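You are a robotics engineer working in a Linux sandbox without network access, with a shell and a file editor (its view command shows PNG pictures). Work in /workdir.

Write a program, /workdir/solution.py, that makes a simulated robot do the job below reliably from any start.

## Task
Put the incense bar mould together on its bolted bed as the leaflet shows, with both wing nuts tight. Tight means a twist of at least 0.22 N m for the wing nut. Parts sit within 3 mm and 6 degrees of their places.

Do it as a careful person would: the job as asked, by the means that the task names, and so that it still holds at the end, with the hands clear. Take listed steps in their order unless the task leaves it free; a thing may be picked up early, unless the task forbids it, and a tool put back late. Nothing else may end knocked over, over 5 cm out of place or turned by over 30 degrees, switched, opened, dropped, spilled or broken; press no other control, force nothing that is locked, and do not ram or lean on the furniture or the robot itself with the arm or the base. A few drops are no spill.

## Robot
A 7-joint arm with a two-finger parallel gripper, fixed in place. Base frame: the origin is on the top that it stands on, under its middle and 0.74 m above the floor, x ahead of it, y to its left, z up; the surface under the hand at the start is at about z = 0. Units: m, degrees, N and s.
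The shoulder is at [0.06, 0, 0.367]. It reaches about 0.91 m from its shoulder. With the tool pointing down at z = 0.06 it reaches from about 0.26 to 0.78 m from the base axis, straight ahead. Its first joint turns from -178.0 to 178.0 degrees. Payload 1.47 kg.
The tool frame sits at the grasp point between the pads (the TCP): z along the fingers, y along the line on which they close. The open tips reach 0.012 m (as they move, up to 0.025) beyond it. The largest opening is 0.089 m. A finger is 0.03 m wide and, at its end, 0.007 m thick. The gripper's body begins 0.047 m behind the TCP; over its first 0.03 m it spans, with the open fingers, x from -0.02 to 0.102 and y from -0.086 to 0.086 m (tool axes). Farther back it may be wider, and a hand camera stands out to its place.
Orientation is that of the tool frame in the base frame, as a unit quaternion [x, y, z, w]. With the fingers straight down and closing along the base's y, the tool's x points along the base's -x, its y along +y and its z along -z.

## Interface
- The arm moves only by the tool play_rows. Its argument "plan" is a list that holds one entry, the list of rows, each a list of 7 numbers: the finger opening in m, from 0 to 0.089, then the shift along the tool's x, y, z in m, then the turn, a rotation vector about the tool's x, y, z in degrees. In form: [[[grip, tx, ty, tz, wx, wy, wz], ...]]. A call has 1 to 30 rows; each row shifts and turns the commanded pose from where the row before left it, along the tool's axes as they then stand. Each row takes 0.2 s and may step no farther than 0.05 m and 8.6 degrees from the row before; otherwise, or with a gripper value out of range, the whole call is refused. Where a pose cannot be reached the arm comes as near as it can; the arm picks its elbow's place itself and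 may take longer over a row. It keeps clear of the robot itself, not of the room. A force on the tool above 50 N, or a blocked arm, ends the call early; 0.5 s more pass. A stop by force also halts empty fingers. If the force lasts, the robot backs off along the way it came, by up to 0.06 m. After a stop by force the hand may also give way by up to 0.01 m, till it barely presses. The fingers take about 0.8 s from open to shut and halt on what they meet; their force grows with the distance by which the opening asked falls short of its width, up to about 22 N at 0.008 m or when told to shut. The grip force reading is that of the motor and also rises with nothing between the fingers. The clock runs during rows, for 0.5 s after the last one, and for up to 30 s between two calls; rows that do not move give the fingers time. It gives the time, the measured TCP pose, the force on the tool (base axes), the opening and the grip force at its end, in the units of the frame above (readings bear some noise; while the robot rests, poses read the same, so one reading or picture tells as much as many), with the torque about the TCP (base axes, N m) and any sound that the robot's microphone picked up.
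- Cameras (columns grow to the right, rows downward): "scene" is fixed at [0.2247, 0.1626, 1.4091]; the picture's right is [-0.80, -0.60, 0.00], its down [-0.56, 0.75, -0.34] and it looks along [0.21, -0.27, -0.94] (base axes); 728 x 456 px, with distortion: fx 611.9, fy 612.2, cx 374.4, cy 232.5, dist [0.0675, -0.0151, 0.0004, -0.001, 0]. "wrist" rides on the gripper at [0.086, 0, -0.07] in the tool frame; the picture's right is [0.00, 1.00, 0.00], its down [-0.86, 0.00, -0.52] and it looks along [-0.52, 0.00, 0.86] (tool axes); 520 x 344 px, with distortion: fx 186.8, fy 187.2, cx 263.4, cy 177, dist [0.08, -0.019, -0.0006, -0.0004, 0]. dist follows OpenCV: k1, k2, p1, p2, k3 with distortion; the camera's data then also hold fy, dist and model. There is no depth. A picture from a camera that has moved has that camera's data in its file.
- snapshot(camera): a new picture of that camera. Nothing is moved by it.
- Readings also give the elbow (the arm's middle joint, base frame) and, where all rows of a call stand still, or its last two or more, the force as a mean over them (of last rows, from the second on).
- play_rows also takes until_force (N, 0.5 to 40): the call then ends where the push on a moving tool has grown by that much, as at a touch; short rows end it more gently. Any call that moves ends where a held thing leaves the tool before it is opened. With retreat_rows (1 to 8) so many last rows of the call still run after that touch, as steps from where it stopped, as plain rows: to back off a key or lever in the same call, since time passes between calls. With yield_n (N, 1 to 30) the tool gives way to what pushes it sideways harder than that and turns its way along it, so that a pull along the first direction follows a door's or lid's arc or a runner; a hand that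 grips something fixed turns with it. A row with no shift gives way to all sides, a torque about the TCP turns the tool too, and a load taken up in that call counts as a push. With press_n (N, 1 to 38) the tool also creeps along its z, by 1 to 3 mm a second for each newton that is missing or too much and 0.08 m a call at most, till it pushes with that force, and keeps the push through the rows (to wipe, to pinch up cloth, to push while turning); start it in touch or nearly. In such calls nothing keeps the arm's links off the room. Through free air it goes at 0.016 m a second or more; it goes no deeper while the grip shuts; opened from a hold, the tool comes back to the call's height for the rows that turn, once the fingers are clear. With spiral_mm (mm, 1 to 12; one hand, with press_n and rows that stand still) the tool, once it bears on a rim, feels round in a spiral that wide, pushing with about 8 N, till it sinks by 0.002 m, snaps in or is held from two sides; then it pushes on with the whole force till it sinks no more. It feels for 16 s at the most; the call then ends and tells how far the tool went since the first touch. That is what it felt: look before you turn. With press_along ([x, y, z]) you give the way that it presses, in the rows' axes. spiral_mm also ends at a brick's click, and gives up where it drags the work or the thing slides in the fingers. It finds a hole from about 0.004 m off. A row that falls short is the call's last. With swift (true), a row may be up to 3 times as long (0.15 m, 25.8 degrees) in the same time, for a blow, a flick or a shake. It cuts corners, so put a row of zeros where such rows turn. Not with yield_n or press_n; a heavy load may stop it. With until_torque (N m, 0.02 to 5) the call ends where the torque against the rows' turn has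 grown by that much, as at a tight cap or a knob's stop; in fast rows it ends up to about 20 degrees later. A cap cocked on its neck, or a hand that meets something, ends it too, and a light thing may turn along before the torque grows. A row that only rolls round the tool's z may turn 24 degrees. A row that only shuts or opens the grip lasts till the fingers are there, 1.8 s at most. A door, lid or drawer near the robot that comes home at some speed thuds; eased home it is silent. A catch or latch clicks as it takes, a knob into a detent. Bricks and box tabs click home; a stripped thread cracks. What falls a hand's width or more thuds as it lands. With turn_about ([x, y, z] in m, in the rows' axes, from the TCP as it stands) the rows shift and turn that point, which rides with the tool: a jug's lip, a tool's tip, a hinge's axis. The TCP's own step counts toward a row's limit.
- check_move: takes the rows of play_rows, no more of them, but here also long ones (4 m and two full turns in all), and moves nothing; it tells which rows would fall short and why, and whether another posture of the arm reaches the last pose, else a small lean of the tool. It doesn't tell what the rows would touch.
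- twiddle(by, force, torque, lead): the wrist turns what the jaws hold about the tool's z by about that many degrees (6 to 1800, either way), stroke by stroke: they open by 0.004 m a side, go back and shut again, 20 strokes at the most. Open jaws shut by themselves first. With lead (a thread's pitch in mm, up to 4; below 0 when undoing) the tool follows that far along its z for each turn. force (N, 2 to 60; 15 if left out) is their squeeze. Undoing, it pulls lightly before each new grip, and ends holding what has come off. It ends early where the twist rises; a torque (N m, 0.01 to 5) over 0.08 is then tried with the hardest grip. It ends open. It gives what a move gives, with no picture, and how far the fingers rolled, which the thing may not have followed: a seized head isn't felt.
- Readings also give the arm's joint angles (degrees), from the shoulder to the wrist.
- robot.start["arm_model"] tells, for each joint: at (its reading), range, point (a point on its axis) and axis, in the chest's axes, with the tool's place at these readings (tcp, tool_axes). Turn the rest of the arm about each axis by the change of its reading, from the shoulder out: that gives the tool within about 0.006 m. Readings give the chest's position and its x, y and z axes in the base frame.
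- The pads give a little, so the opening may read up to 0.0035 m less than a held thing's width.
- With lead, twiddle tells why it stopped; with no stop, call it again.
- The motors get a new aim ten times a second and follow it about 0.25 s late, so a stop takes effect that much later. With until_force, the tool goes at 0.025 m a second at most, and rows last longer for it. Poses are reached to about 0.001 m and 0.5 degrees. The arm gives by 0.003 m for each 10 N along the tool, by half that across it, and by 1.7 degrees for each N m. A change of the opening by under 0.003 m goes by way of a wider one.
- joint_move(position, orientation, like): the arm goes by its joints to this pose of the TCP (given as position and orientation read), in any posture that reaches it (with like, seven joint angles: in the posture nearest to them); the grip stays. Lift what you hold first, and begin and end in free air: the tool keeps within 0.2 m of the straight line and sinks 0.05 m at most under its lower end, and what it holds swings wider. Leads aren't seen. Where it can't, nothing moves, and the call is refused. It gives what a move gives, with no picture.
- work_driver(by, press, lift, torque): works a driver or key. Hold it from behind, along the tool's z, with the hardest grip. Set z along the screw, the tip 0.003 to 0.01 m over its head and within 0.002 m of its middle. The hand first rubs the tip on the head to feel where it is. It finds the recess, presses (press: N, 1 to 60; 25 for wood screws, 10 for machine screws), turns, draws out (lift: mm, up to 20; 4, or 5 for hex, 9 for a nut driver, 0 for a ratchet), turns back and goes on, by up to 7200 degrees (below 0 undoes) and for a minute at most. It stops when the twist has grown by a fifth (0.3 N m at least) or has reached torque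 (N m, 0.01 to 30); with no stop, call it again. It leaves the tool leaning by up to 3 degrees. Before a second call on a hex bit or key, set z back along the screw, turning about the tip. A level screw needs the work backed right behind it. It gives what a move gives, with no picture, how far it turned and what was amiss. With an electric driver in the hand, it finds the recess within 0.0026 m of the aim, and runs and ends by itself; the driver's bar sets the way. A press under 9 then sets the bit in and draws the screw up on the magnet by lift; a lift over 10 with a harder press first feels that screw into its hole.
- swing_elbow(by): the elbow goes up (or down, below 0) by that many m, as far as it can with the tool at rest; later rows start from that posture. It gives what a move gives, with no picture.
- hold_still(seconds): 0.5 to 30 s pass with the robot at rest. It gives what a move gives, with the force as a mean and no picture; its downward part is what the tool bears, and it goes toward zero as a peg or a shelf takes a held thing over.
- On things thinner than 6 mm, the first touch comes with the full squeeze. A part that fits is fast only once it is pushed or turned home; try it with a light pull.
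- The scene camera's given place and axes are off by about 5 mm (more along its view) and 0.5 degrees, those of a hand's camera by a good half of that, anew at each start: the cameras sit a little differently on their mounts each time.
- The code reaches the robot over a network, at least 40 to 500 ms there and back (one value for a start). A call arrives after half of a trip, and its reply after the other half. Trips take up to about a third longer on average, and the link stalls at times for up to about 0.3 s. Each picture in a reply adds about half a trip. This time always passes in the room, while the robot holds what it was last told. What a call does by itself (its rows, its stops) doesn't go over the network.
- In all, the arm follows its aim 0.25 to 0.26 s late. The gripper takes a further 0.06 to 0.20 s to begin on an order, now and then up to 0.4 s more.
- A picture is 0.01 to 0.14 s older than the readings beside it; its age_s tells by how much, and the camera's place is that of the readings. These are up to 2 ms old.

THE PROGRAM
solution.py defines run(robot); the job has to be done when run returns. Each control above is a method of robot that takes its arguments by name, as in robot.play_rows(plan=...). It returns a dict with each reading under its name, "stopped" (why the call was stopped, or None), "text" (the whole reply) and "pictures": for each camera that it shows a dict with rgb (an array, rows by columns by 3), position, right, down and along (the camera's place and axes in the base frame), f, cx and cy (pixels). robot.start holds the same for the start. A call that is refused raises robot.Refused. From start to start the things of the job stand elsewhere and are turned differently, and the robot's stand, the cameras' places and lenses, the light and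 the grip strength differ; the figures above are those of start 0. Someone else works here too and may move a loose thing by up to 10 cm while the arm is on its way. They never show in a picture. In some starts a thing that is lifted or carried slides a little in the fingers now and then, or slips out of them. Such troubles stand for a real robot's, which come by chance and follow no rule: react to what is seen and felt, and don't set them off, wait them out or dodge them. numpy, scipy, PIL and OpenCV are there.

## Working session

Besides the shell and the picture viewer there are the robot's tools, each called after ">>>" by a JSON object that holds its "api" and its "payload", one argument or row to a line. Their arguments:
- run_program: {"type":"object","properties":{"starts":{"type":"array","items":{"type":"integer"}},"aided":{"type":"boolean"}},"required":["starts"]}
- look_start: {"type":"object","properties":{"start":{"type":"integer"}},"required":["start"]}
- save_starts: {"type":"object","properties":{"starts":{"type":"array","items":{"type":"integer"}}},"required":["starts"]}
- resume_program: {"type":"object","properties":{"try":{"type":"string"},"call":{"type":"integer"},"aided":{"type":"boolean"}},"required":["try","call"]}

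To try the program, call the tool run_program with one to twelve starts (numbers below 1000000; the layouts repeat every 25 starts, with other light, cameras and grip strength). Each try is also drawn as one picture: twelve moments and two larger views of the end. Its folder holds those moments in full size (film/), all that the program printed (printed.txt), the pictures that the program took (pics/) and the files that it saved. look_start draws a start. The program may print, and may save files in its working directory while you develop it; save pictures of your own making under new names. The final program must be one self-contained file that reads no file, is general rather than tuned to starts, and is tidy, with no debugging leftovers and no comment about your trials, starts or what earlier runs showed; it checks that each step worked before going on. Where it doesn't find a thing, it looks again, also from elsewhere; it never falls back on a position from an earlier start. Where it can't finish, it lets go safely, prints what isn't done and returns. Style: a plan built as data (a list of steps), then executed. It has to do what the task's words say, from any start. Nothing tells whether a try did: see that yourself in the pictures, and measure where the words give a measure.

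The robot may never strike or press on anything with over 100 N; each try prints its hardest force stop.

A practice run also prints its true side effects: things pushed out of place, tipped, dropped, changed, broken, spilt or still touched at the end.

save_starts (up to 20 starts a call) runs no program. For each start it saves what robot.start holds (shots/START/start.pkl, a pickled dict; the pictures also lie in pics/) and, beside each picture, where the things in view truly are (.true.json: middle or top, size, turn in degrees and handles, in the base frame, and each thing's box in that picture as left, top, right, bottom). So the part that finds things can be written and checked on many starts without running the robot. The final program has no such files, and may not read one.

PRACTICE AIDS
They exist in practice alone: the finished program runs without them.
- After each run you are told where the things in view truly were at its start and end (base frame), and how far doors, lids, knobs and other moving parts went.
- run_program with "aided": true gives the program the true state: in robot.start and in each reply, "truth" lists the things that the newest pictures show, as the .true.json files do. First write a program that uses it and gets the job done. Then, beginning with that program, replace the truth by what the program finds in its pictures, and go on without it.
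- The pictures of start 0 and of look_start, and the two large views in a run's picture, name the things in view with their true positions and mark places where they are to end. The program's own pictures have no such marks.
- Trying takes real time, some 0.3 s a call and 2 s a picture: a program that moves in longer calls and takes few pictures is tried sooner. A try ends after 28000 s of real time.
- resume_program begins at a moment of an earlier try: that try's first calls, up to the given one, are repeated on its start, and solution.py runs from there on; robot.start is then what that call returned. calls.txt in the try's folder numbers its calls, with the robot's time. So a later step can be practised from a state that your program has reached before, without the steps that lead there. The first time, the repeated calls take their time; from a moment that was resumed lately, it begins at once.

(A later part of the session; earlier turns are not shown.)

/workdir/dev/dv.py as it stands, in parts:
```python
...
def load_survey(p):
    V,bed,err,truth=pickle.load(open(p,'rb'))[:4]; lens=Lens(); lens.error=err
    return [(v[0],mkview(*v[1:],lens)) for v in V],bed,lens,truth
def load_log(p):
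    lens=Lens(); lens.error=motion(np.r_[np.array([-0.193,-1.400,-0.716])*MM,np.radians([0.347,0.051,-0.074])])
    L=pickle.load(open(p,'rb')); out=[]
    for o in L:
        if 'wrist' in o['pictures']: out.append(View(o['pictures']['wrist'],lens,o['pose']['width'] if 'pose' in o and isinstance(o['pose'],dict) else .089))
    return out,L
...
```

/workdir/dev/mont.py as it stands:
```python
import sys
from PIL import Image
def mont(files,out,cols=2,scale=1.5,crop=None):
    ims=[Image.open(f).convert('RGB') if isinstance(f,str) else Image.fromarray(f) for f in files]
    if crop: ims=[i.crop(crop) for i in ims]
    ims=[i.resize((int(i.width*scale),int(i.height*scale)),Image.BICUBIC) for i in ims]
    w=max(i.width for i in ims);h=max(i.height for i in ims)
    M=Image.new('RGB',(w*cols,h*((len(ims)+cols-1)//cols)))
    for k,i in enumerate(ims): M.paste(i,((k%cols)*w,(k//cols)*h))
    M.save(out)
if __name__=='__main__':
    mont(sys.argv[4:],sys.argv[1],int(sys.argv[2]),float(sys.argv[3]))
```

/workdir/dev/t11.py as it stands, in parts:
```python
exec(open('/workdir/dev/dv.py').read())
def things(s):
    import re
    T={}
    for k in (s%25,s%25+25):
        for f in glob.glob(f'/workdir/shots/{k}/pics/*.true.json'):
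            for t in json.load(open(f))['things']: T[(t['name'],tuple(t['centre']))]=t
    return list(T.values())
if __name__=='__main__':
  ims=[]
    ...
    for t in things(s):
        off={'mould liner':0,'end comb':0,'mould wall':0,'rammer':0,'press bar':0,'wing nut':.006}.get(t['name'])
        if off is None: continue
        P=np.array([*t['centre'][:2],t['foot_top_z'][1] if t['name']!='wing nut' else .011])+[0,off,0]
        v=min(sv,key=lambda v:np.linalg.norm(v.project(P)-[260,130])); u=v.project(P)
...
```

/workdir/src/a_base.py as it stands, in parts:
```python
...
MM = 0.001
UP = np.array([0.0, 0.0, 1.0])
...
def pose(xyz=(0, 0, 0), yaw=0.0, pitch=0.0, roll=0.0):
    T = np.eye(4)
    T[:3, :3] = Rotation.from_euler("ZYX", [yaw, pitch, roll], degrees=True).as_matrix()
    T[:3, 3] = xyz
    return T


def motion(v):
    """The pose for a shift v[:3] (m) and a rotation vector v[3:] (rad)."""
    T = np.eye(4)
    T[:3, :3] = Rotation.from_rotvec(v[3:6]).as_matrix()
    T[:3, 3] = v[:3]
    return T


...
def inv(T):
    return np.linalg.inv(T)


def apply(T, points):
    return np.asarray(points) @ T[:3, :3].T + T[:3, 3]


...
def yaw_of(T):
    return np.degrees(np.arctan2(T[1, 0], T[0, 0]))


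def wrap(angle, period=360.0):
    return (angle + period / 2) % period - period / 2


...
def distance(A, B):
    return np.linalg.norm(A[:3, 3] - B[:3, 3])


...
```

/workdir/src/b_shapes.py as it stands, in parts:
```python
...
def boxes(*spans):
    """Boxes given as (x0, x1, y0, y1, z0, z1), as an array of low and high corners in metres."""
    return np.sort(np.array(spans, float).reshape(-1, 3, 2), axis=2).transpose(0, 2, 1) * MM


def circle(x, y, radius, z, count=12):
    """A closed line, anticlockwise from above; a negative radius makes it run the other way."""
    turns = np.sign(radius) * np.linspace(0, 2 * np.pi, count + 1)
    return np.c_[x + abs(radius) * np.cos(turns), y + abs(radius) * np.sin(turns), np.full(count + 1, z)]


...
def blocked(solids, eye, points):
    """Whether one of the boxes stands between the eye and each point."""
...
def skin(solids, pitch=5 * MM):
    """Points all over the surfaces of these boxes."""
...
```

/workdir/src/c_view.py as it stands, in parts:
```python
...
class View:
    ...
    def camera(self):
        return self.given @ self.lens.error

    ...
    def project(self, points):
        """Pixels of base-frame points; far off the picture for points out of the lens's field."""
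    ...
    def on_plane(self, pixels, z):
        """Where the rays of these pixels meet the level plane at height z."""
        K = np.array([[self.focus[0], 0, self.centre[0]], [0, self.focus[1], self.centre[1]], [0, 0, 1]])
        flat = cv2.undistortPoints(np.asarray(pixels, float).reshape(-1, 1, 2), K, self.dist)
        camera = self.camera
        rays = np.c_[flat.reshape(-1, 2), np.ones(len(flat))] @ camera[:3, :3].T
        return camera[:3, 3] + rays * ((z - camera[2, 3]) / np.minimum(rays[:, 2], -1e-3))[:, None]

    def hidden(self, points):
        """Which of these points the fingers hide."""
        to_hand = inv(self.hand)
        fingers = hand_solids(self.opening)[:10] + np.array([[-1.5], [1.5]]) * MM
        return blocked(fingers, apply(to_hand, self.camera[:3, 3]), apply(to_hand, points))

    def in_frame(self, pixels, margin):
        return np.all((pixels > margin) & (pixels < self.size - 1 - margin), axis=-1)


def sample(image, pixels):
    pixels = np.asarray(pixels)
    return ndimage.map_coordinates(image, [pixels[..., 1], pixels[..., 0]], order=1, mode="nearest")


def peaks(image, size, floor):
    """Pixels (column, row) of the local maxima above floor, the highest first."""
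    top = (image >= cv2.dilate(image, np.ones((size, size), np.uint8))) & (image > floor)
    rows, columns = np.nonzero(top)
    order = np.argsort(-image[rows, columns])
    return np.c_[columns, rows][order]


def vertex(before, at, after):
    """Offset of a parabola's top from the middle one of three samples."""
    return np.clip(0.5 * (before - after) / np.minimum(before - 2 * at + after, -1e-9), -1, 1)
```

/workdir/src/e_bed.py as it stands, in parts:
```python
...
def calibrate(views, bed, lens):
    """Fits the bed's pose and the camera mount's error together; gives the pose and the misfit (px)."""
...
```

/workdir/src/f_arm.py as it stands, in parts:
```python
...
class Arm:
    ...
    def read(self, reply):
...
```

View /tmp/m.png

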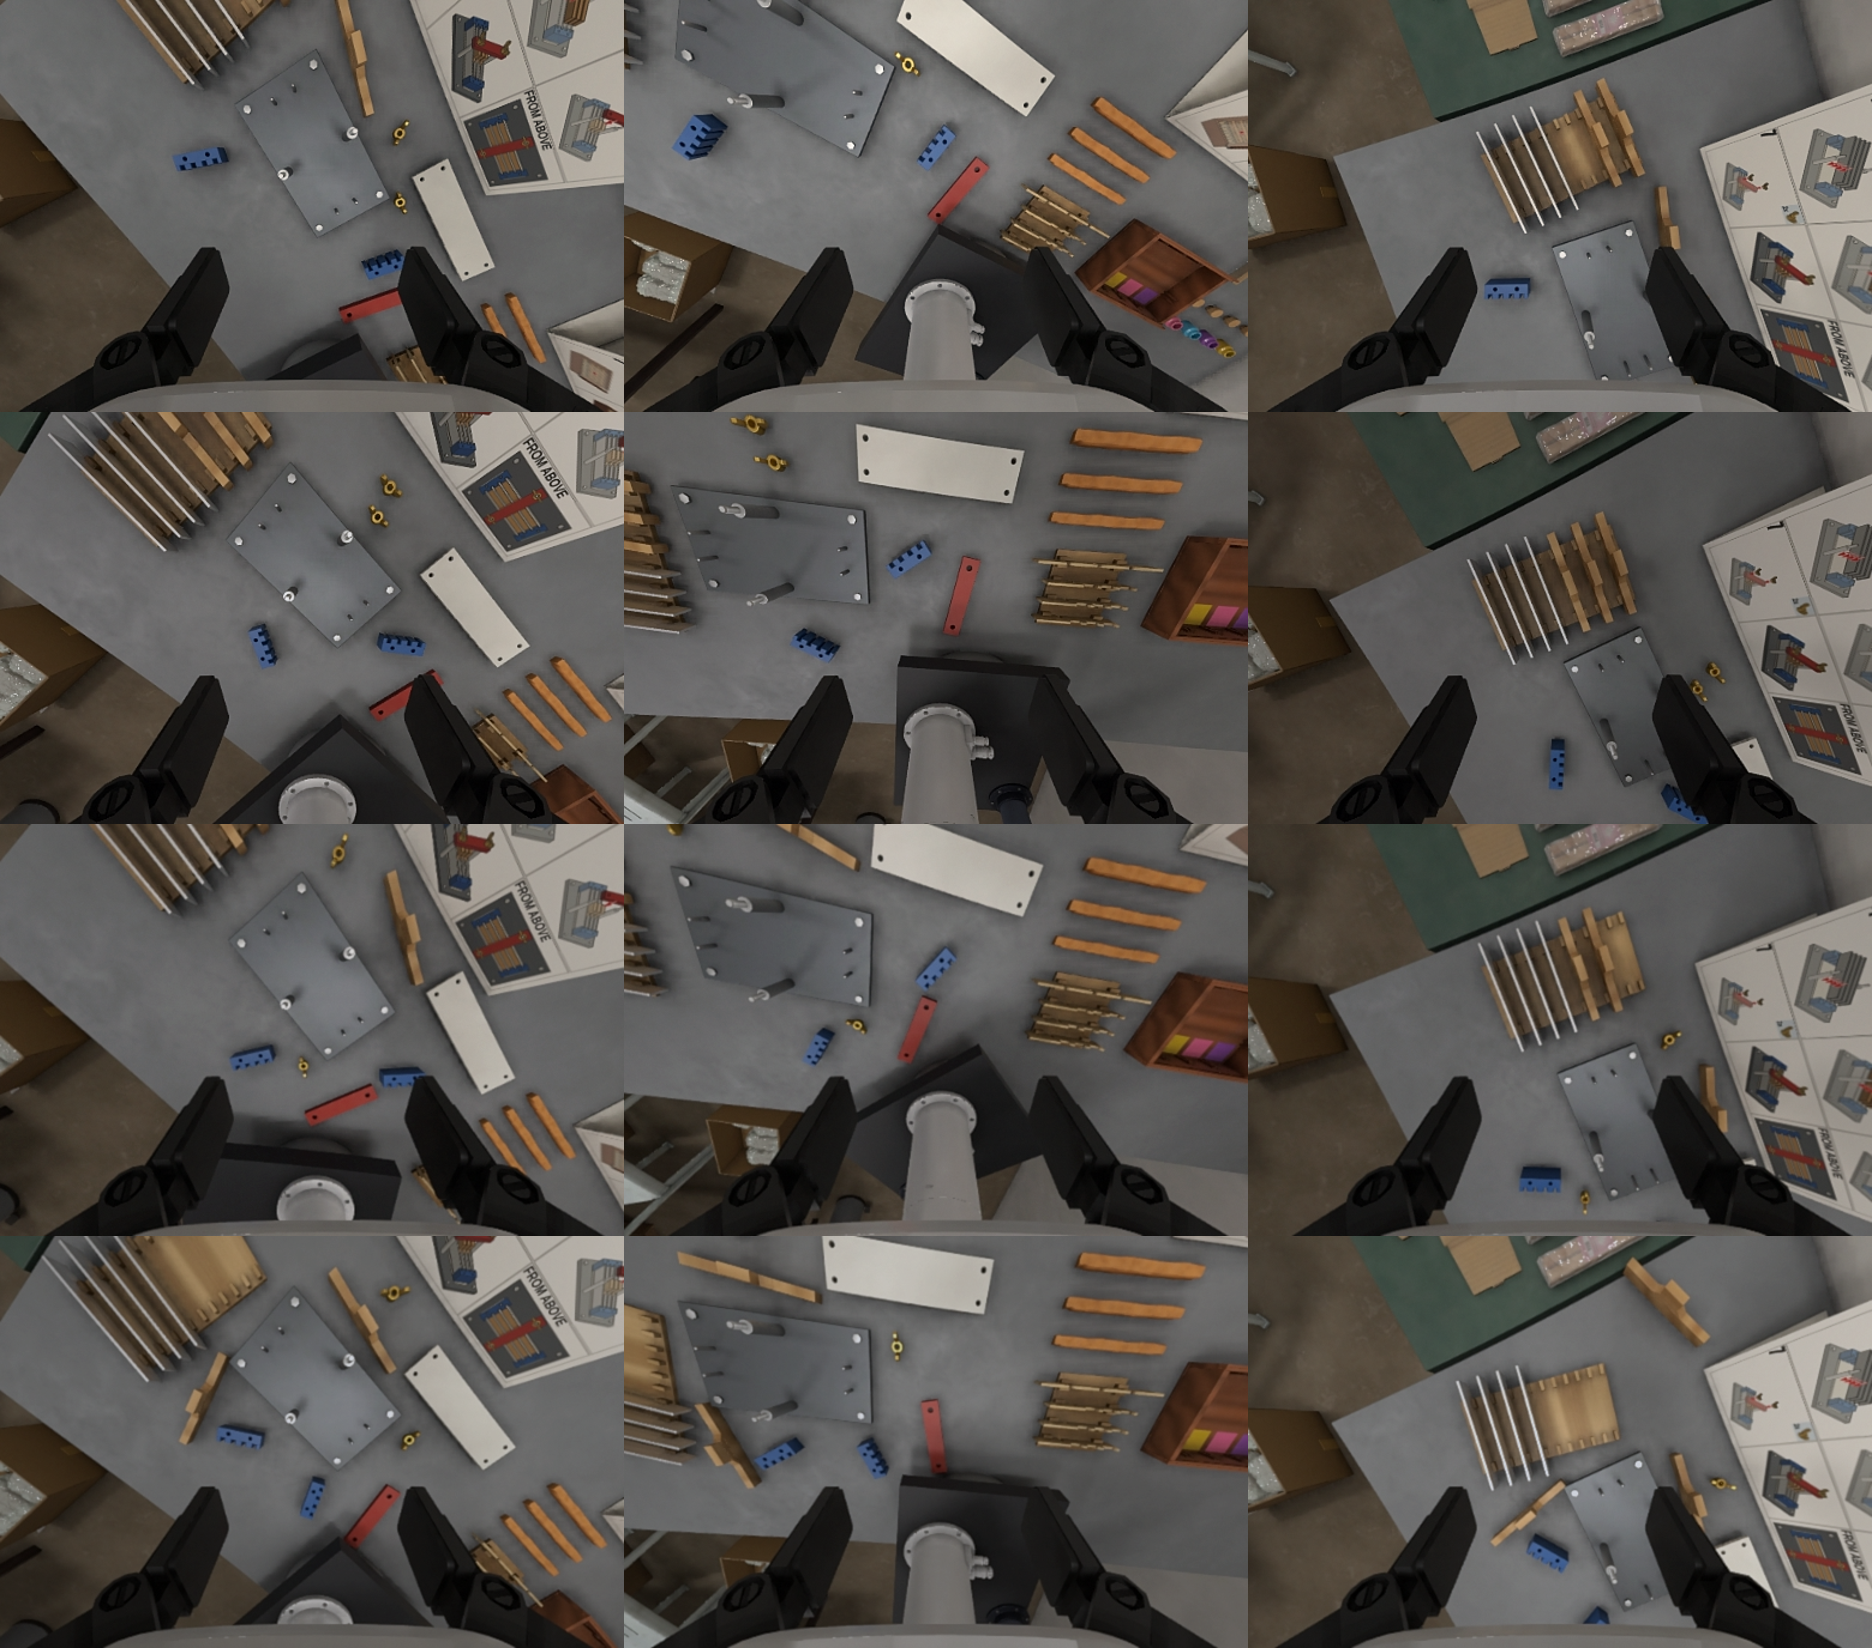

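```bash
cd /workdir && cat >> src/b_shapes.py <<'E'
def oblong(x0, x1, half, z0, z1=None):
    """The outline of a face from x0 to x1, rising from z0 to z1."""
    z1 = z0 if z1 is None else z1
    return [(x0, -half, z0), (x1, -half, z1), (x1, half, z1), (x0, half, z0), (x0, -half, z0)]


def both_ends(*lines):
    return [np.array(line) * turn for line in lines for turn in ([1, 1, 1], [-1, -1, 1])]


def comb_outline():
    line = [(-36, -12), (36, -12), (36, 12)]
    for x in (27, 9, -9, -27):
        line += [(x + 3.8, 12), (x + 3.8, 4), (x - 3.8, 4), (x - 3.8, 12)]
    return [(x, y, 30) for x, y in line + [(-36, 12), (-36, -12)]]


@dataclass(eq=False)
class Shape:
    """A kind of part. Its origin is the middle of its underside, and x runs along it."""
    name: str
    paint: tuple        # colour of its top, where the table is (100, 100, 100)
    solids: np.ndarray
    outlines: list      # edges of its top faces, with the face on their left
    levels: tuple       # heights at which it may stand before it is fitted
    period: int = 180   # the turn after which it looks the same

    def __post_init__(self):
        points, tangents = [], []
        for line in self.outlines:
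            for a, b in itertools.pairwise(np.array(line, float)):
                length = np.linalg.norm(b - a)
                count = max(1, round(length / (1.3 if length < 20 else 3.0)))
                points += [a + (b - a) * (k + 0.5) / count for k in range(count)]
                tangents += [(b - a) / length] * count
        self.rim, self.tangents = np.array(points) * MM, np.array(tangents)
        self.inward = np.cross(UP, self.tangents)
        self.size = np.ptp(self.solids.reshape(-1, 3), axis=0)
        self.skin = skin(self.solids)


LINER = Shape("liner", (185, 180, 171), boxes((-110, 110, -30, 30, 0, 6)),
              [oblong(-110, 110, 30, 6), *both_ends(circle(99, 18, -3.5, 6), circle(99, -18, -3.5, 6))], (14, 0))
COMB = Shape("end comb", (72, 95, 135), boxes((-36, 36, -12, 12, 0, 30)),
             [comb_outline(), circle(18, -4, -3.5, 30), circle(-18, -4, -3.5, 30)], (0,), period=360)
WALL = Shape("wall", (175, 170, 163), boxes((-90, 90, -2, 2, 0, 30)), [oblong(-90, 90, 2, 30)], (8,))
RAMMER = Shape("rammer", (152, 118, 78),
               boxes((-82, 82, -6.5, 6.5, 0, 22), (-24, 24, -6.5, 6.5, 22, 26), (-18, 18, -6.5, 6.5, 26, 47)),
               [oblong(-18, 18, 6.5, 47), *both_ends([(18, -6.5, 30), *oblong(30, 82, 6.5, 22)[:4], (18, 6.5, 30)])],
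               (8, 0))
BAR = Shape("press bar", (138, 65, 59), boxes((-72, 72, -15, 15, 0, 12)),
            [oblong(-72, 72, 15, 12), *both_ends(circle(56, 0, -4.8, 12))], (0,))
NUT = Shape("wing nut", (165, 135, 60), boxes((-7, 7, -7, 7, 0, 11), (7, 20, -2.2, 2.2, 6, 19), (-20, -7, -2.2, 2.2, 6, 19)),
            [circle(0, 0, -4, 11), *both_ends(circle(0, 0, 7.75, 11, 16)[1:8],
                                             [(8, -2.25, 14), *oblong(12, 18, 2.25, 22)[:4], (8, 2.25, 14)])], (0,))


E
python - <<'E'
p='/workdir/src/c_view.py'
s=open(p).read()
s=s.replace('''        return np.all((pixels > margin) & (pixels < self.size - 1 - margin), axis=-1)''','''        """Whether the pixels lie in the picture, and above the gripper's body at its foot."""
        return np.all((pixels > margin) & (pixels < self.size - [1, 32] - margin), axis=-1)''')
open(p,'w').write(s)
E
cat > src/d_fit.py <<'E'
# ---------------------------------------------------------------- fitting shapes to pictures

ON_TABLE = np.array([10 * MM, 10 * MM, 0.05 * MM, 1e-4, 1e-4, 0.2])


@dataclass
class Fit:
    pose: np.ndarray
    match: float        # share of the edges in view that show where they should
    seen: float         # share of the edges that were in view


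def likeness(colours, paint):
    """1 for this paint or a brighter shade of it, falling towards 0 for darker shades and other hues."""
    paint = np.asarray(paint, np.float32)
    light = colours.sum(axis=-1) + 1
    darker = np.minimum(np.log(light / paint.sum()), 0) / 0.3
    hue = (colours / light[..., None] - paint / paint.sum()) / 0.06
    return 1 / (1 + darker ** 2 + (hue ** 2).sum(axis=-1))


def colours_at(view, pixels):
    return np.stack([sample(view.raw[..., c].astype(np.float32), pixels) for c in range(3)], -1) * view.lens.gain


def in_sight(view, shape, T, screens=()):
    """Which rim points the picture shows; screens are (pose, boxes) of things that may hide them."""
    points = apply(T, shape.rim)
    shown = view.in_frame(view.project(points), 3) & ~view.hidden(points)
    for place, solids in [(T, shape.solids + np.array([[0.3], [-0.3]]) * MM), *screens]:
        shown &= ~blocked(solids, apply(inv(place), view.camera[:3, 3]), apply(inv(place), points))
    return shown


def rim_pixels(view, shape, T, shown):
    """Pixels of these rim points, and the unit vectors that point from them into the face."""
    points = apply(T, shape.rim[shown])
    pixels = view.project(points)
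    along = view.project(points + 0.2 * MM * shape.tangents[shown] @ T[:3, :3].T) - pixels
    along /= np.linalg.norm(along, axis=1, keepdims=True) + 1e-9
    return pixels, np.c_[along[:, 1], -along[:, 0]]


def find_edges(view, shape, T, shown, reach):
    """For each rim point: the nearby edge pixel with the part's paint inside, its normal, and its clearness."""
    pixels, normals = rim_pixels(view, shape, T, shown)
    steps = np.arange(-reach - 2, reach + 2.01, 0.5)
    colours = colours_at(view, pixels[:, None] + normals[:, None] * steps[:, None])
    paint = np.median(colours[:, np.searchsorted(steps, 1.5)], axis=0)
    like = likeness(colours, paint if likeness(paint, shape.paint) > 0.3 else shape.paint)
    contrast = like[:, 4:] - like[:, :-4]
    slope = np.linalg.norm(colours[:, 3:-1] - colours[:, 1:-3], axis=2)
    crest = (slope[:, 1:-1] >= slope[:, :-2]) & (slope[:, 1:-1] > slope[:, 2:])
    merit = np.where(crest, contrast[:, 1:-1] * np.minimum(slope[:, 1:-1] / 12, 1), 0)
    best = (merit * np.exp(-0.3 * (steps[3:-3] / reach) ** 2)).argmax(axis=1)
    each = np.arange(len(pixels))
    offset = steps[3:-3][best] + 0.5 * vertex(*(slope[each, best + k] for k in range(3)))
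    return pixels + normals * offset[:, None], normals, np.clip(merit[each, best] / 0.3, 0, 1)


def fit(shape, T, views, spread=ON_TABLE, reach=4.0, screens=()):
    """Refines the pose T; spread is how far each of its six freedoms may be off, in its own axes."""
    v, match, seen = np.zeros(6), 0.0, 0.0
    for reach in (reach, max(reach / 2, 1.5), 1.5, 1.5):
        P = T @ motion(v * spread)
        sights = [(view, in_sight(view, shape, P, screens)) for view in views]
        sights = [(view, shown) for view, shown in sights if shown.sum() >= 8]
        if not sights:
            return Fit(T, 0.0, 0.0)
        edges, normals, clear = map(np.concatenate, zip(*(find_edges(view, shape, P, shown, reach)
                                                         for view, shown in sights)))

        def gaps(v):
            points = apply(T @ motion(v * spread), shape.rim)
            pixels = np.vstack([view.project(points[shown]) for view, shown in sights])
            return ((pixels - edges) * normals).sum(axis=1)

        for _ in range(3):
            gap = gaps(v)
            slopes = np.column_stack([(gaps(v + 1e-3 * e) - gap) / 1e-3 for e in np.eye(6)])
            weight = clear / (1 + (gap / (0.35 * reach)) ** 2)
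            v -= np.linalg.solve(slopes.T * weight @ slopes + np.eye(6), slopes.T * weight @ gap + v)
        match = np.mean(clear * (abs(gaps(v)) < 0.9))
        seen = np.any([shown for _, shown in sights], axis=0).mean()
    return Fit(T @ motion(v * spread), match, seen)


def best_of(shape, poses, view, screens=()):
    """Of these poses, the one whose rim has most of the part's paint inside and least outside."""
    poses = np.array(poses)
    middle = poses[len(poses) // 2]
    shown = in_sight(view, shape, middle, screens)
    step = 1.3 * distance(middle, view.camera) / view.focus[0] * shape.inward[shown]
    like = likeness(view.rgb, shape.paint)
    inside, outside = (sample(like, view.project(points @ poses[:, :3, :3].transpose(0, 2, 1) + poses[:, None, :3, 3]))
                       for points in (shape.rim[shown] + step, shape.rim[shown] - step))
    return poses[(inside - outside).sum(axis=1).argmax()]


def spots_on_level(shape, view, level, count):
    """The likeliest places for this shape standing at this height, from a plan view of the picture."""
    pitch, half = 2 * MM, 170
    height = np.median(shape.rim[:, 2])
    main = abs(shape.rim[:, 2] - height) < 5 * MM
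    middle = view.on_plane([[view.centre[0], 0.42 * view.size[1]]], level + height)[0]
    axis = np.arange(-half, half + 1) * pitch
    grid = middle + np.stack([*np.meshgrid(axis, axis), np.zeros((len(axis),) * 2)], -1)
    pixels = view.project(grid)
    plan = (sample(likeness(view.rgb, shape.paint), pixels) * view.in_frame(pixels, 0)).astype(np.float32)
    radius = int(np.hypot(*shape.size[:2]) / 2 / pitch) + 3
    yaws = np.arange(0, shape.period, min(12.0, np.degrees(1.3 / radius)))
    top, turn = np.zeros_like(plan), np.zeros_like(plan)
    for yaw in yaws:
        stencil = np.zeros((2 * radius + 1,) * 2, np.float32)
        for side in (1, -1):
            cells = apply(pose(yaw=yaw), shape.rim[main] + side * 2.2 * MM * shape.inward[main]) / pitch + radius
            np.add.at(stencil, tuple(np.round(cells[:, 1::-1]).astype(int).T), side / main.sum())
        score = cv2.filter2D(plan, -1, stencil, borderType=cv2.BORDER_CONSTANT)
        turn[score > top] = yaw
        top = np.maximum(top, score)
    return [pose((*grid[row, column, :2], level), turn[row, column]) for column, row in peaks(top, 7, 0.12)[:count]]


E
cat > dev/t12.py <<'E'
exec(open('/workdir/dev/dv.py').read())
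V,L=load_log('/workdir/runs/005_start2/log.pkl')
lens=V[0].lens; lens.gain=(100/np.median(V[17].raw[20:100,200:400].reshape(-1,3),0)).astype(np.float32); print(lens.gain)
SH={'mould liner':LINER,'end comb':COMB,'mould wall':WALL,'rammer':RAMMER,'press bar':BAR,'wing nut':NUT}
def tpose(t):
    sh=SH[t['name']]; return pose((*t['centre'][:2],t['foot_top_z'][0]),t['yaw']+(90 if sh in(COMB,BAR) else 0))
def crop(view,sh,P,size=460,tag=''):
    shown=in_sight(view,sh,P); px=view.project(apply(P,sh.rim)); c=px[shown].mean(0); r=max(np.ptp(px[shown],axis=0).max()/2+8,15); k=size/2/r
    M=np.array([[k,0,size/2-k*c[0]],[0,k,size/2-k*c[1]]])
    im=cv2.warpAffine((255*(np.clip(view.rgb,0,255)/255)**.8).astype(np.uint8),M,(size,size),flags=cv2.INTER_CUBIC)
    for u in px[shown]: cv2.circle(im,tuple(np.round((M@[*u,1])*16).astype(int)),18,(0,255,0),-1,cv2.LINE_AA,4)
    cv2.putText(im,tag,(4,16),0,.55,(255,255,0),1); return im
if __name__=='__main__':
  ims=[]
  for i in (23,24,25,26,27):
    for t in L[i]['truth']:
        if t['name'] in('end comb','wing nut'):
            sh=SH[t['name']]; f=max((fit(sh,tpose(t)@pose(yaw=y),[V[i]],reach=5) for y in range(0,sh.period,180)),key=lambda f:f.match)
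            if f.seen>.6:
                print(i,t['name'],t['centre'],t['yaw'],f.pose[:3,3],round(yaw_of(f.pose),1),round(f.match,2),round(f.seen,2)); ims.append(crop(V[i],sh,f.pose,tag=str(i)))
  mont(ims[:12],'/tmp/m.png',4,1)
E
python dev/t12.py
```

```text
[0.9901 0.9901 1.    ]
23 end comb [0.504, -0.043, 0.015] 74.0 [ 0.5029 -0.0432 -0.    ] 164.3 0.78 1.0
23 wing nut [0.416, -0.102, 0.011] -149.0 [ 0.4142 -0.1025  0.    ] -146.8 0.53 0.7
24 end comb [0.504, -0.043, 0.015] 74.0 [ 0.5026 -0.0432 -0.    ] 164.3 0.83 1.0
24 end comb [0.406, -0.02, 0.015] -123.0 [ 0.4048 -0.0199 -0.    ] -32.6 0.33 1.0
24 wing nut [0.416, -0.102, 0.011] -149.0 [ 0.4141 -0.1027  0.    ] -148.2 0.5 0.93
25 end comb [0.504, -0.043, 0.015] 74.0 [ 0.5029 -0.0433 -0.    ] 164.3 0.75 1.0
25 end comb [0.406, -0.02, 0.015] -123.0 [ 0.4054 -0.0201 -0.    ] -32.7 0.74 1.0
26 end comb [0.504, -0.043, 0.015] 74.0 [ 0.5029 -0.0431 -0.    ] 164.3 0.89 0.94
26 end comb [0.406, -0.02, 0.015] -123.0 [ 0.4046 -0.0197 -0.    ] -32.7 0.75 0.73
26 wing nut [0.485, -0.106, 0.011] -151.0 [ 0.4839 -0.1049 -0.    ] -151.0 0.5 0.93
27 end comb [0.504, -0.043, 0.015] 74.0 [ 0.503  -0.0432 -0.    ] 164.2 0.38 0.95
27 end comb [0.406, -0.02, 0.015] -123.0 [ 0.4049 -0.0198 -0.    ] -32.6 0.8 1.0
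27 wing nut [0.485, -0.106, 0.011] -151.0 [ 0.4837 -0.1055 -0.    ] -151.0 0.57 0.91
27 wing nut [0.267, -0.31, 0.011] 58.0 [ 0.2669 -0.3107  0.    ] 58.0 0.36 0.89
```

View /tmp/m.png

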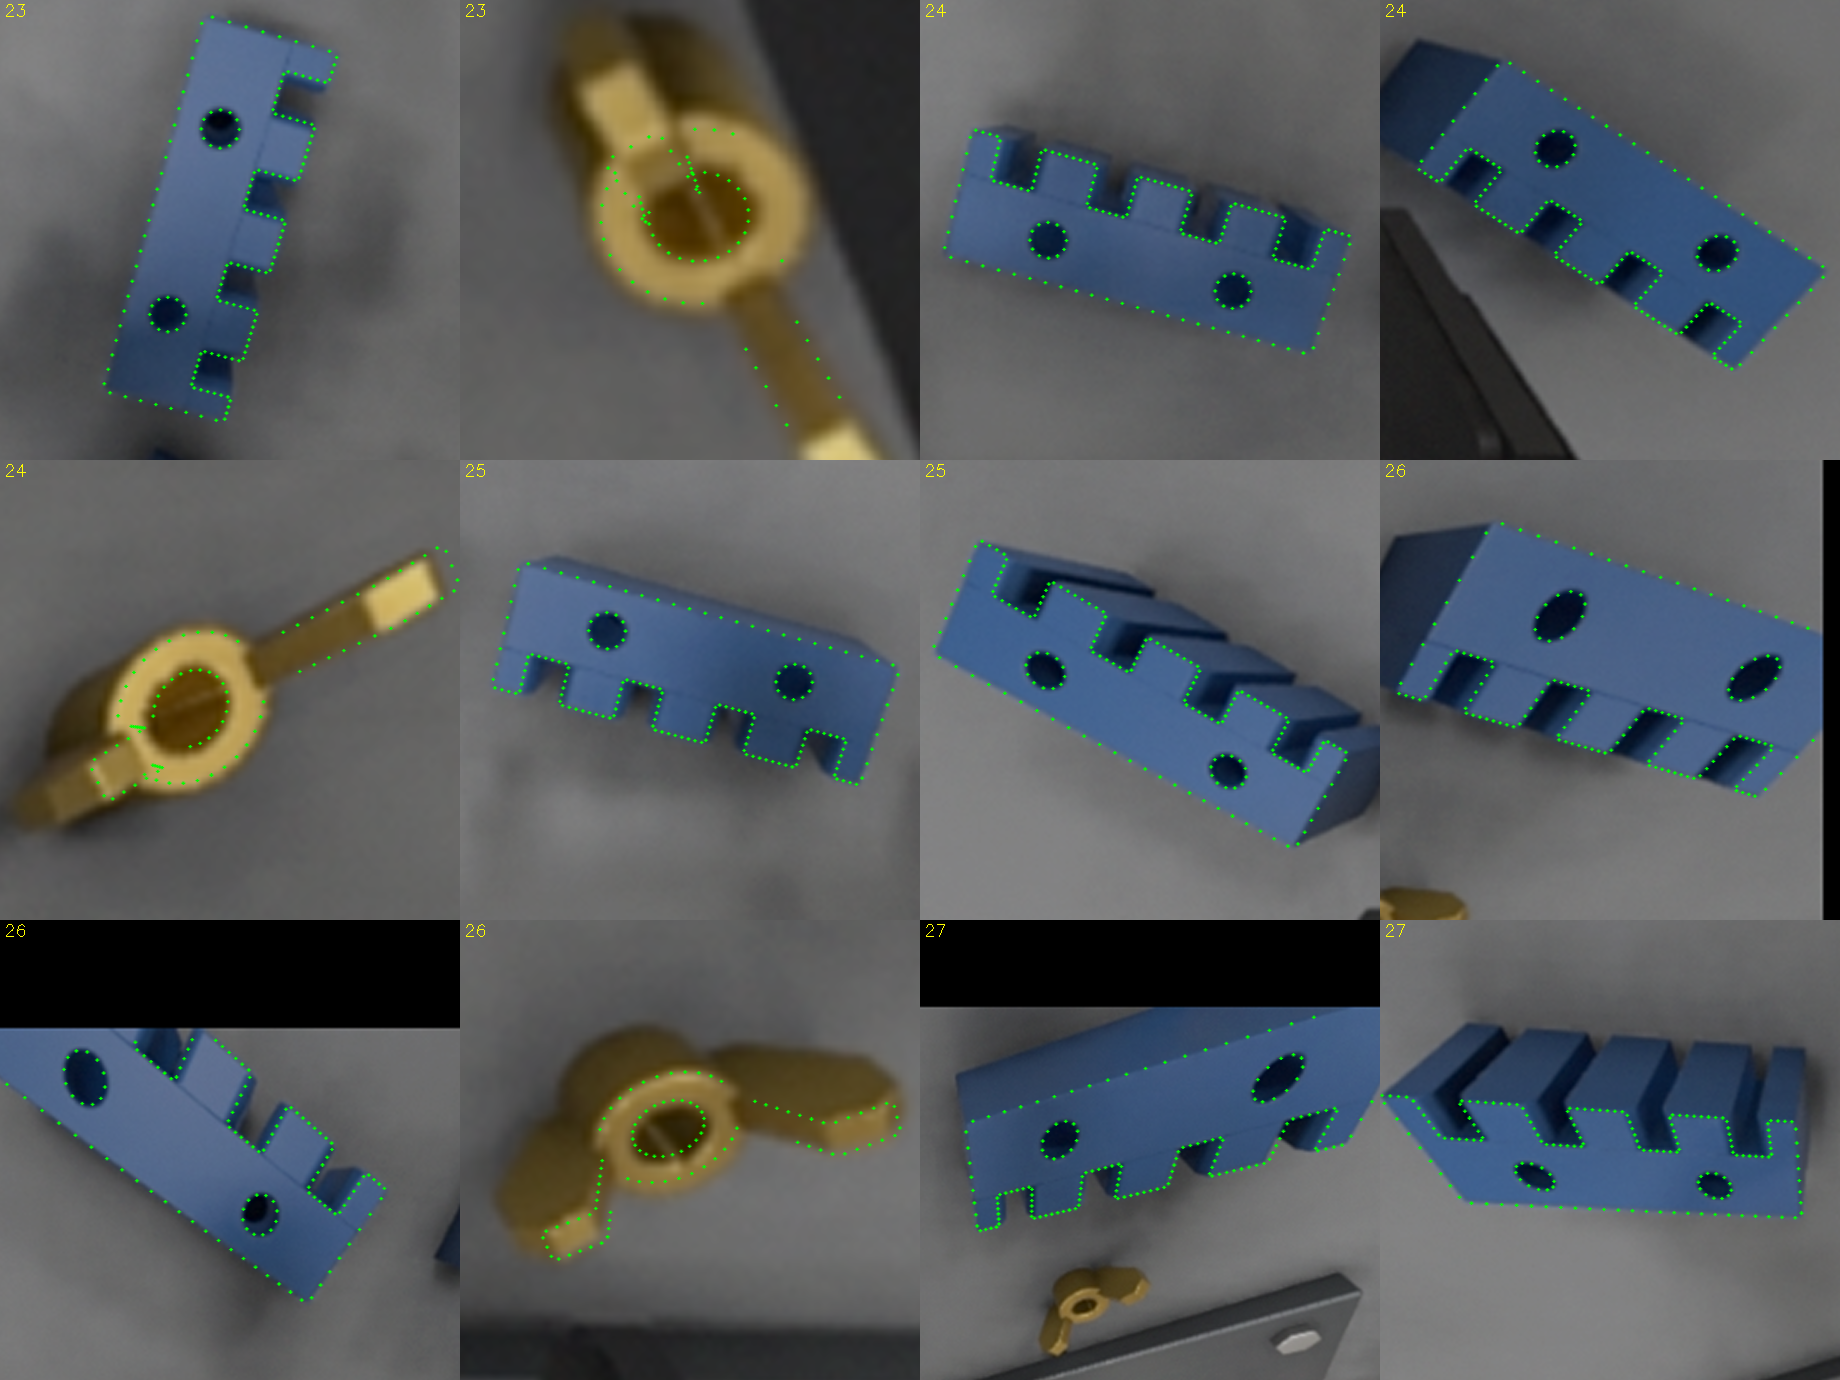

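```bash
cd /workdir && python - <<'E'
p='/workdir/src/d_fit.py'
s=open(p).read()
a=s.index('def likeness'); b=s.index('def colours_at')
s=s[:a]+'''def likeness(colours, paint):
    """1 for this paint, or a brighter or purer shade of it; towards 0 for darker shades and other hues."""
    light = colours.sum(axis=-1) + 1
    darker = np.minimum(np.log(light / np.sum(paint)), 0) / 0.3
    hue, tint = colours / light[..., None] - 1 / 3, np.divide(paint, np.sum(paint)) - 1 / 3
    purity = np.clip(hue @ tint / (tint @ tint + 1e-9), 1, 1.5)
    return 1 / (1 + darker ** 2 + ((hue - purity[..., None] * tint) ** 2).sum(axis=-1) / 0.055 ** 2)


'''+s[b:]
open(p,'w').write(s)
E
cat > dev/t13.py <<'E'
exec(open('/workdir/dev/t12.py').read().split("if __name__")[0])
FREE=np.array([.01,.01,.005,1e-4,1e-4,.2])
for ids,P in (([23,24,6,9,10,11,15,16],pose((.4141,-.1026,0),-149)),([26,27],pose((.4838,-.1052,0),-151))):
  vs=[V[i] for i in ids]
  for name,mk,vals in (('outer',lambda r:both_ends(circle(0,0,r,11,16)[2:7]),(7.5,8,8.5,9)),('hole',lambda r:[circle(0,0,-r,11)],(3.8,4.2,4.6,5)),
      ('tip',lambda r:both_ends(oblong(r,r+5.5,2.1,22)),(11,12,13,14))):
    for r in vals:
        sh=Shape('n',NUT.paint,NUT.solids*[.3,.3,.3],mk(r),(0,)); f=fit(sh,P,vs,FREE*([1,1,1,1,1,1e-3] if name!='tip' else 1),reach=3)
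        res=[]
        for v in vs:
            sn=in_sight(v,sh,f.pose)
            if sn.sum()>5:
                e,n,c=find_edges(v,sh,f.pose,sn,2); px,_=rim_pixels(v,sh,f.pose,sn); res+=list((((e-px)*n).sum(1)*distance(f.pose,v.camera)/187*1000)[c>.5])
        print(name,r,f.pose[:3,3]*1000,round(yaw_of(f.pose),1),round(f.match,2),'inward resid mm',round(np.median(res),2),round(np.std(res),2))
E
python dev/t13.py
```

```text
[0.9901 0.9901 1.    ]
outer 7.5 [ 415.4587 -101.9417    0.2358] -149.0 0.65 inward resid mm -0.76 0.48
outer 8 [ 414.869  -102.3334    0.2221] -149.0 0.78 inward resid mm -0.22 0.33
outer 8.5 [ 414.8199 -102.3      -0.0959] -149.0 0.75 inward resid mm 0.42 0.36
outer 9 [ 414.5221 -101.7579   -1.3485] -149.0 0.49 inward resid mm 0.87 0.71
hole 3.8 [ 414.923  -102.4997    0.8954] -149.0 0.71 inward resid mm 0.74 0.49
hole 4.2 [ 414.8828 -102.2495    0.5442] -149.0 0.87 inward resid mm 0.31 0.4
hole 4.6 [ 414.8219 -102.3106    0.5398] -149.0 0.85 inward resid mm -0.16 0.36
hole 5 [ 414.7352 -102.3529    0.0373] -149.0 0.76 inward resid mm -0.64 0.6
tip 11 [ 414.5558 -102.4738   -0.6178] -148.5 0.71 inward resid mm -0.15 1.0
tip 12 [ 414.926  -102.1831   -1.0068] -148.5 0.92 inward resid mm -0.08 0.63
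tip 13 [ 414.384  -102.5229   -1.1567] -148.4 0.7 inward resid mm -0.16 1.12
tip 14 [ 413.2338 -103.2788   -1.1176] -148.3 0.58 inward resid mm -0.09 0.9
outer 7.5 [ 482.782  -102.1846    4.3332] -151.0 0.56 inward resid mm -0.58 0.51
outer 8 [ 483.448  -103.8081    2.5395] -151.0 0.81 inward resid mm -0.45 0.32
outer 8.5 [ 484.072  -104.9446    1.1163] -151.0 1.0 inward resid mm -0.03 0.25
outer 9 [ 484.2648 -106.1243    0.0913] -151.0 0.9 inward resid mm 0.24 0.39
hole 3.8 [ 484.0376 -104.8558    1.3905] -151.0 0.79 inward resid mm 0.35 0.35
hole 4.2 [ 484.1296 -105.4798    0.7569] -151.0 1.0 inward resid mm 0.05 0.25
hole 4.6 [ 484.3045 -105.8838    0.3504] -151.0 0.92 inward resid mm -0.34 0.3
hole 5 [ 484.7307 -107.0907   -1.1731] -151.0 0.52 inward resid mm -0.77 0.61
tip 11 [ 483.2208 -103.6358    1.1271] -151.3 0.69 inward resid mm -0.18 0.7
tip 12 [ 484.1033 -105.5373   -0.8022] -151.5 0.81 inward resid mm -0.23 0.45
tip 13 [ 484.8039 -105.1599   -0.7853] -151.5 0.64 inward resid mm -0.2 0.71
tip 14 [ 485.5629 -104.4548   -0.6994] -150.9 0.55 inward resid mm -0.15 0.61
```

```bash
cd /workdir && python - <<'E'
p='/workdir/src/b_shapes.py'
s=open(p).read()
a=s.index('NUT = Shape')
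s=s[:a]+'''NUT = Shape("wing nut", (165, 140, 75),
            boxes((-7, 7, -7, 7, 0, 11), (9, 20, -2.1, 2.1, 6, 21), (-20, -9, -2.1, 2.1, 6, 21)),
            [circle(0, 0, -4.45, 11.3, 16), *both_ends(circle(0, 0, 8.25, 11.3, 24)[2:11], oblong(12, 17.5, 2.1, 21.3))],
            (0,))


'''
open(p,'w').write(s)
p='/workdir/src/d_fit.py'
s=open(p).read()
s=s.replace('''    middle = poses[len(poses) // 2]
    shown = in_sight(view, shape, middle, screens)
    step = 1.3 * distance(middle, view.camera)''','''    shown = in_sight(view, shape, poses[0], screens)
    step = 1.3 * distance(poses[0], view.camera)''')
s=s.replace("likeness(paint, shape.paint) > 0.3","likeness(paint, shape.paint) > 0.25")
open(p,'w').write(s)
E
cat > dev/t14.py <<'E'
exec(open('/workdir/dev/t11.py').read().split("if __name__")[0])
import time
SH={'mould liner':LINER,'end comb':COMB,'mould wall':WALL,'rammer':RAMMER,'press bar':BAR,'wing nut':NUT}
def tpose(t):
    sh=SH[t['name']]; return pose((*t['centre'][:2],t['foot_top_z'][0]),t['yaw']+(90 if sh in(COMB,BAR) else 0))
def prep(p):
    s=int(p.split('start')[1].split('/')[0]); V,bed,lens,truth=load_survey(p)
    sv=[v for t,v in V if t=='survey']
    pts=apply(bed,[(x,y,0) for x in np.arange(-.2,.2,.01) for y in np.arange(-.2,.2,.01)])
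    lens.gain=(100/np.median(colours_at(sv[0],sv[0].project(pts)),0)).astype(np.float32)
    bed,m=calibrate([v for t,v in V],bed,lens)
    return s,V,sv,bed,lens
if __name__=='__main__':
  for p in sorted(glob.glob('/workdir/runs/009_*/survey.pkl'))[int(sys.argv[1])::2]:
    s,V,sv,bed,lens=prep(p); T=things(s); t0=time.time()
    for name,sh in SH.items():
        tr=[tpose(t) for t in T if t['name']==name]; found=[]
        for v in sv:
            for lv in sh.levels:
                for P in spots_on_level(sh,v,lv*MM,8):
                    P=best_of(sh,[P@pose(yaw=a) for a in range(0,sh.period,12)],v)
                    f=fit(sh,P,[v],reach=3)
                    if f.seen>.5: found.append(f)
        good=[[f for f in found if distance(f.pose,q)<.005 and abs(wrap(yaw_of(f.pose)-yaw_of(q),sh.period))<12 and abs(f.pose[2,3]-q[2,3])<.002] for q in tr]
        bad=sorted([f for f in found if all(np.linalg.norm((f.pose-q)[:2,3])>.015 for q in tr)],key=lambda f:-f.match)[:3]
        print(s,name[-5:],'true',[round(float(max([f.match for f in g],default=0)),2) for g in good],'false',['%.2f (%.2f %.2f)'%(f.match,*apply(inv(bed),f.pose[:3,3])[:2]) for f in bad if f.match>.3])
    print('time',round(time.time()-t0,1))
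E
export OMP_NUM_THREADS=1; (python dev/t14.py 0 > /tmp/a.txt & python dev/t14.py 1 > /tmp/b.txt; wait); cat /tmp/a.txt /tmp/b.txt | sort -k2,2 -s
```

```text
0  comb true [0.98, 1.0] false ['0.79 (0.10 0.20)', '0.77 (-0.24 -0.03)', '0.68 (0.09 0.18)']
10  comb true [0.97, 0.99] false ['0.60 (-0.03 0.19)', '0.59 (-0.23 -0.00)', '0.59 (-0.05 0.16)']
14  comb true [0.99, 0.96] false ['0.59 (0.04 0.15)', '0.58 (0.04 0.15)', '0.57 (0.03 0.18)']
4  comb true [0.99, 0.99] false ['0.58 (0.06 0.13)', '0.58 (-0.01 -0.15)', '0.58 (0.06 0.13)']
6  comb true [0.97, 0.95] false ['0.60 (-0.19 -0.01)', '0.57 (-0.20 0.02)', '0.57 (-0.19 -0.01)']
8  comb true [0.98, 0.99] false ['0.57 (-0.02 -0.16)', '0.57 (-0.06 -0.15)', '0.56 (0.13 0.13)']
1  comb true [0.99, 0.99] false ['0.78 (-0.05 0.17)', '0.59 (-0.01 0.16)', '0.58 (-0.05 0.17)']
13  comb true [0.96, 0.96] false ['0.58 (-0.13 0.13)', '0.58 (-0.13 0.13)', '0.57 (0.02 0.14)']
3  comb true [0.93, 0.97] false ['0.62 (0.09 -0.15)', '0.58 (0.02 0.11)', '0.57 (0.02 0.11)']
5  comb true [0.99, 0.98] false ['0.59 (-0.16 0.06)', '0.58 (0.08 0.11)', '0.58 (0.05 0.13)']
7  comb true [0.98, 0.99] false ['0.65 (-0.06 0.21)', '0.60 (-0.07 0.17)', '0.59 (-0.07 0.17)']
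9  comb true [0.99, 0.99] false ['0.59 (-0.17 0.01)', '0.59 (-0.04 0.16)', '0.58 (-0.03 0.13)']
0  wall true [1.0, 0.99, 0.98, 0.99] false ['0.88 (0.25 0.02)', '0.87 (0.29 0.02)', '0.84 (0.24 0.11)']
10  wall true [1.0, 1.0, 0.99, 1.0] false ['0.85 (0.26 0.01)', '0.65 (0.22 0.11)', '0.60 (0.22 0.08)']
14  wall true [1.0, 1.0, 1.0, 1.0] false ['0.76 (0.29 0.05)', '0.75 (0.21 0.05)', '0.73 (0.21 0.02)']
4  wall true [1.0, 1.0, 1.0, 0.99] false ['0.97 (0.25 0.14)', '0.87 (0.22 0.10)', '0.86 (0.26 0.08)']
6  wall true [0.0, 1.0, 0.0, 0.99] false ['0.87 (0.26 0.04)', '0.86 (0.26 0.11)', '0.84 (0.30 0.07)']
8  wall true [0.99, 1.0, 1.0, 0.98] false ['0.86 (0.23 0.03)', '0.85 (0.27 -0.01)', '0.79 (0.23 0.03)']
1  wall true [1.0, 1.0, 1.0, 1.0] false ['0.88 (0.24 0.14)', '0.87 (0.24 0.08)', '0.86 (0.27 0.04)']
13  wall true [0.98, 0.98, 1.0, 1.0] false ['0.88 (0.25 0.13)', '0.88 (0.24 0.10)', '0.87 (0.28 0.13)']
3  wall true [0.99, 1.0, 1.0, 0.0] false ['0.86 (0.26 -0.05)', '0.84 (0.26 0.01)', '0.83 (0.22 0.04)']
5  wall true [0.99, 1.0, 1.0, 1.0] false ['0.89 (0.23 0.15)', '0.83 (0.22 0.05)', '0.82 (0.22 0.12)']
7  wall true [1.0, 0.99, 0.97, 1.0] false ['0.90 (-0.50 -0.03)', '0.78 (0.26 0.04)', '0.69 (0.24 0.04)']
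9  wall true [0.97, 1.0, 1.0, 0.97] false ['0.90 (-0.50 -0.03)', '0.86 (0.24 0.11)', '0.85 (0.23 0.11)']
time 29.9
time 31.8
time 32.3
time 32.7
time 33.3
time 33.4
time 34.0
time 34.5
time 36.5
time 37.8
time 42.3
time 42.4
0 ammer true [0.98, 0.97, 0.95] false ['0.74 (-0.49 -0.09)', '0.68 (-0.49 -0.09)', '0.66 (-0.49 -0.14)']
10 ammer true [0.95, 0.92, 0.96] false ['0.79 (-0.49 -0.09)', '0.76 (-0.49 -0.09)', '0.66 (-0.49 -0.14)']
14 ammer true [0.99, 0.96, 0.98] false ['0.66 (-0.49 -0.09)', '0.65 (-0.49 -0.14)', '0.63 (0.26 0.06)']
4 ammer true [0.98, 0.96, 0.96] false ['0.67 (-0.49 -0.09)', '0.62 (-0.49 -0.09)', '0.62 (-0.49 -0.13)']
6 ammer true [0.96, 0.96, 0.95] false ['0.76 (-0.49 -0.09)', '0.71 (-0.49 -0.09)', '0.65 (-0.49 -0.14)']
8 ammer true [0.96, 0.98, 0.98] false ['0.63 (-0.49 -0.09)', '0.62 (-0.49 -0.09)', '0.56 (-0.49 -0.14)']
1 ammer true [0.97, 0.97, 0.9] false ['0.70 (0.27 0.00)', '0.69 (-0.49 -0.09)', '0.67 (-0.49 -0.09)']
13 ammer true [0.96, 0.99, 0.96] false ['0.65 (-0.00 -0.11)', '0.65 (-0.49 -0.09)', '0.64 (-0.49 -0.09)']
3 ammer true [0.97, 0.97, 0.97] false ['0.86 (0.25 0.05)', '0.67 (-0.49 -0.09)', '0.64 (-0.49 -0.14)']
5 ammer true [0.98, 0.99, 0.89] false ['0.78 (-0.49 -0.09)', '0.75 (-0.49 -0.09)', '0.64 (0.28 0.01)']
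7 ammer true [0.99, 0.98, 0.98] false ['0.74 (0.29 0.04)', '0.66 (0.30 0.04)', '0.65 (-0.49 -0.09)']
9 ammer true [0.99, 0.98, 0.94] false ['0.78 (-0.49 -0.09)', '0.72 (-0.49 -0.09)', '0.67 (-0.49 -0.14)']
0 g nut true [0.98, 0.99] false ['0.56 (0.27 -0.07)', '0.47 (0.08 -0.13)', '0.46 (0.29 -0.11)']
10 g nut true [0.97, 0.79] false ['0.48 (0.30 -0.03)', '0.47 (0.28 -0.03)', '0.41 (0.22 -0.02)']
14 g nut true [0.93, 0.94] false ['0.45 (0.31 -0.13)', '0.44 (0.22 0.20)', '0.44 (0.19 -0.17)']
4 g nut true [1.0, 0.97] false ['0.50 (0.25 0.00)', '0.48 (0.19 -0.05)', '0.45 (0.27 -0.09)']
6 g nut true [0.98, 0.96] false ['0.49 (0.26 -0.08)', '0.49 (0.29 -0.03)', '0.47 (0.21 -0.02)']
8 g nut true [1.0, 1.0] false ['0.48 (0.18 -0.07)', '0.48 (0.24 -0.13)', '0.47 (0.25 -0.13)']
1 g nut true [1.0, 1.0] false ['0.49 (0.27 0.01)', '0.46 (0.24 0.00)', '0.44 (0.25 -0.09)']
13 g nut true [1.0, 0.99] false ['0.41 (0.35 -0.21)', '0.38 (0.32 -0.22)', '0.36 (-0.44 -0.09)']
3 g nut true [0.96, 1.0] false ['0.45 (0.26 -0.20)', '0.41 (0.25 -0.15)', '0.41 (0.27 -0.20)']
5 g nut true [0.97, 1.0] false ['0.49 (0.25 -0.08)', '0.44 (-0.48 -0.09)', '0.42 (0.17 -0.02)']
7 g nut true [0.87, 0.97] false ['0.44 (0.28 -0.15)', '0.44 (0.30 -0.11)', '0.41 (-0.49 -0.09)']
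9 g nut true [0.99, 0.93] false ['0.47 (0.26 -0.08)', '0.45 (-0.49 -0.09)', '0.45 (0.26 -0.03)']
0 liner true [1.0] false ['0.58 (-0.25 -0.15)', '0.55 (-0.26 -0.15)', '0.47 (-0.28 -0.15)']
10 liner true [1.0] false ['0.54 (-0.21 -0.15)', '0.54 (-0.27 -0.15)', '0.46 (-0.30 -0.15)']
14 liner true [1.0] false ['0.67 (-0.13 -0.12)', '0.57 (-0.18 -0.10)', '0.44 (-0.15 -0.11)']
4 liner true [1.0] false ['0.56 (-0.24 -0.12)', '0.53 (-0.29 -0.13)', '0.53 (-0.23 -0.12)']
6 liner true [1.0] false ['0.67 (-0.18 -0.15)', '0.66 (-0.17 -0.15)', '0.62 (-0.24 -0.15)']
8 liner true [1.0] false ['0.64 (-0.22 -0.15)', '0.53 (-0.19 -0.15)', '0.52 (-0.26 -0.16)']
1 liner true [1.0] false ['0.55 (-0.21 -0.14)', '0.46 (-0.04 -0.24)', '0.36 (-0.26 -0.14)']
13 liner true [1.0] false ['0.62 (-0.20 -0.14)', '0.45 (-0.25 -0.14)', '0.42 (-0.17 -0.15)']
3 liner true [1.0] false ['0.53 (-0.26 -0.16)', '0.51 (-0.27 -0.16)', '0.48 (-0.27 -0.16)']
5 liner true [1.0] false ['0.52 (-0.26 -0.15)', '0.50 (-0.26 -0.15)', '0.47 (-0.20 -0.16)']
7 liner true [1.0] false ['0.58 (-0.06 -0.24)', '0.55 (-0.08 -0.24)', '0.53 (-0.25 -0.16)']
9 liner true [1.0] false ['0.55 (-0.25 -0.16)', '0.45 (-0.28 -0.16)', '0.44 (0.18 -0.31)']
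0 s bar true [0.96] false ['0.69 (-0.31 0.03)', '0.58 (-0.31 0.03)', '0.56 (-0.31 0.06)']
10 s bar true [0.98] false ['0.59 (-0.22 0.09)', '0.58 (-0.22 0.13)', '0.58 (-0.22 0.09)']
14 s bar true [0.92] false ['0.58 (-0.35 0.05)', '0.57 (-0.34 0.09)', '0.54 (-0.34 0.09)']
4 s bar true [0.99] false ['0.57 (-0.27 0.09)', '0.57 (-0.27 0.13)', '0.57 (-0.27 0.09)']
6 s bar true [0.99] false ['0.57 (-0.31 -0.03)', '0.56 (-0.32 0.01)', '0.56 (-0.32 0.01)']
8 s bar true [1.0] false ['0.61 (-0.24 -0.05)', '0.58 (-0.27 -0.04)', '0.57 (-0.24 -0.05)']
1 s bar true [0.99] false ['0.58 (-0.30 0.03)', '0.55 (-0.29 0.07)', '0.55 (-0.29 0.07)']
13 s bar true [0.87] false ['0.63 (-0.24 0.07)', '0.50 (-0.25 0.11)', '0.48 (-0.24 0.07)']
3 s bar true [0.96] false ['0.70 (-0.31 0.05)', '0.59 (-0.31 0.05)', '0.57 (-0.33 0.08)']
5 s bar true [0.99] false ['0.57 (-0.33 -0.02)', '0.56 (-0.31 -0.06)']
7 s bar true [0.95] false ['0.59 (-0.33 0.05)', '0.54 (-0.31 0.08)']
9 s bar true [0.98] false ['0.57 (-0.30 -0.01)', '0.57 (-0.30 0.03)', '0.55 (-0.30 0.03)']
```

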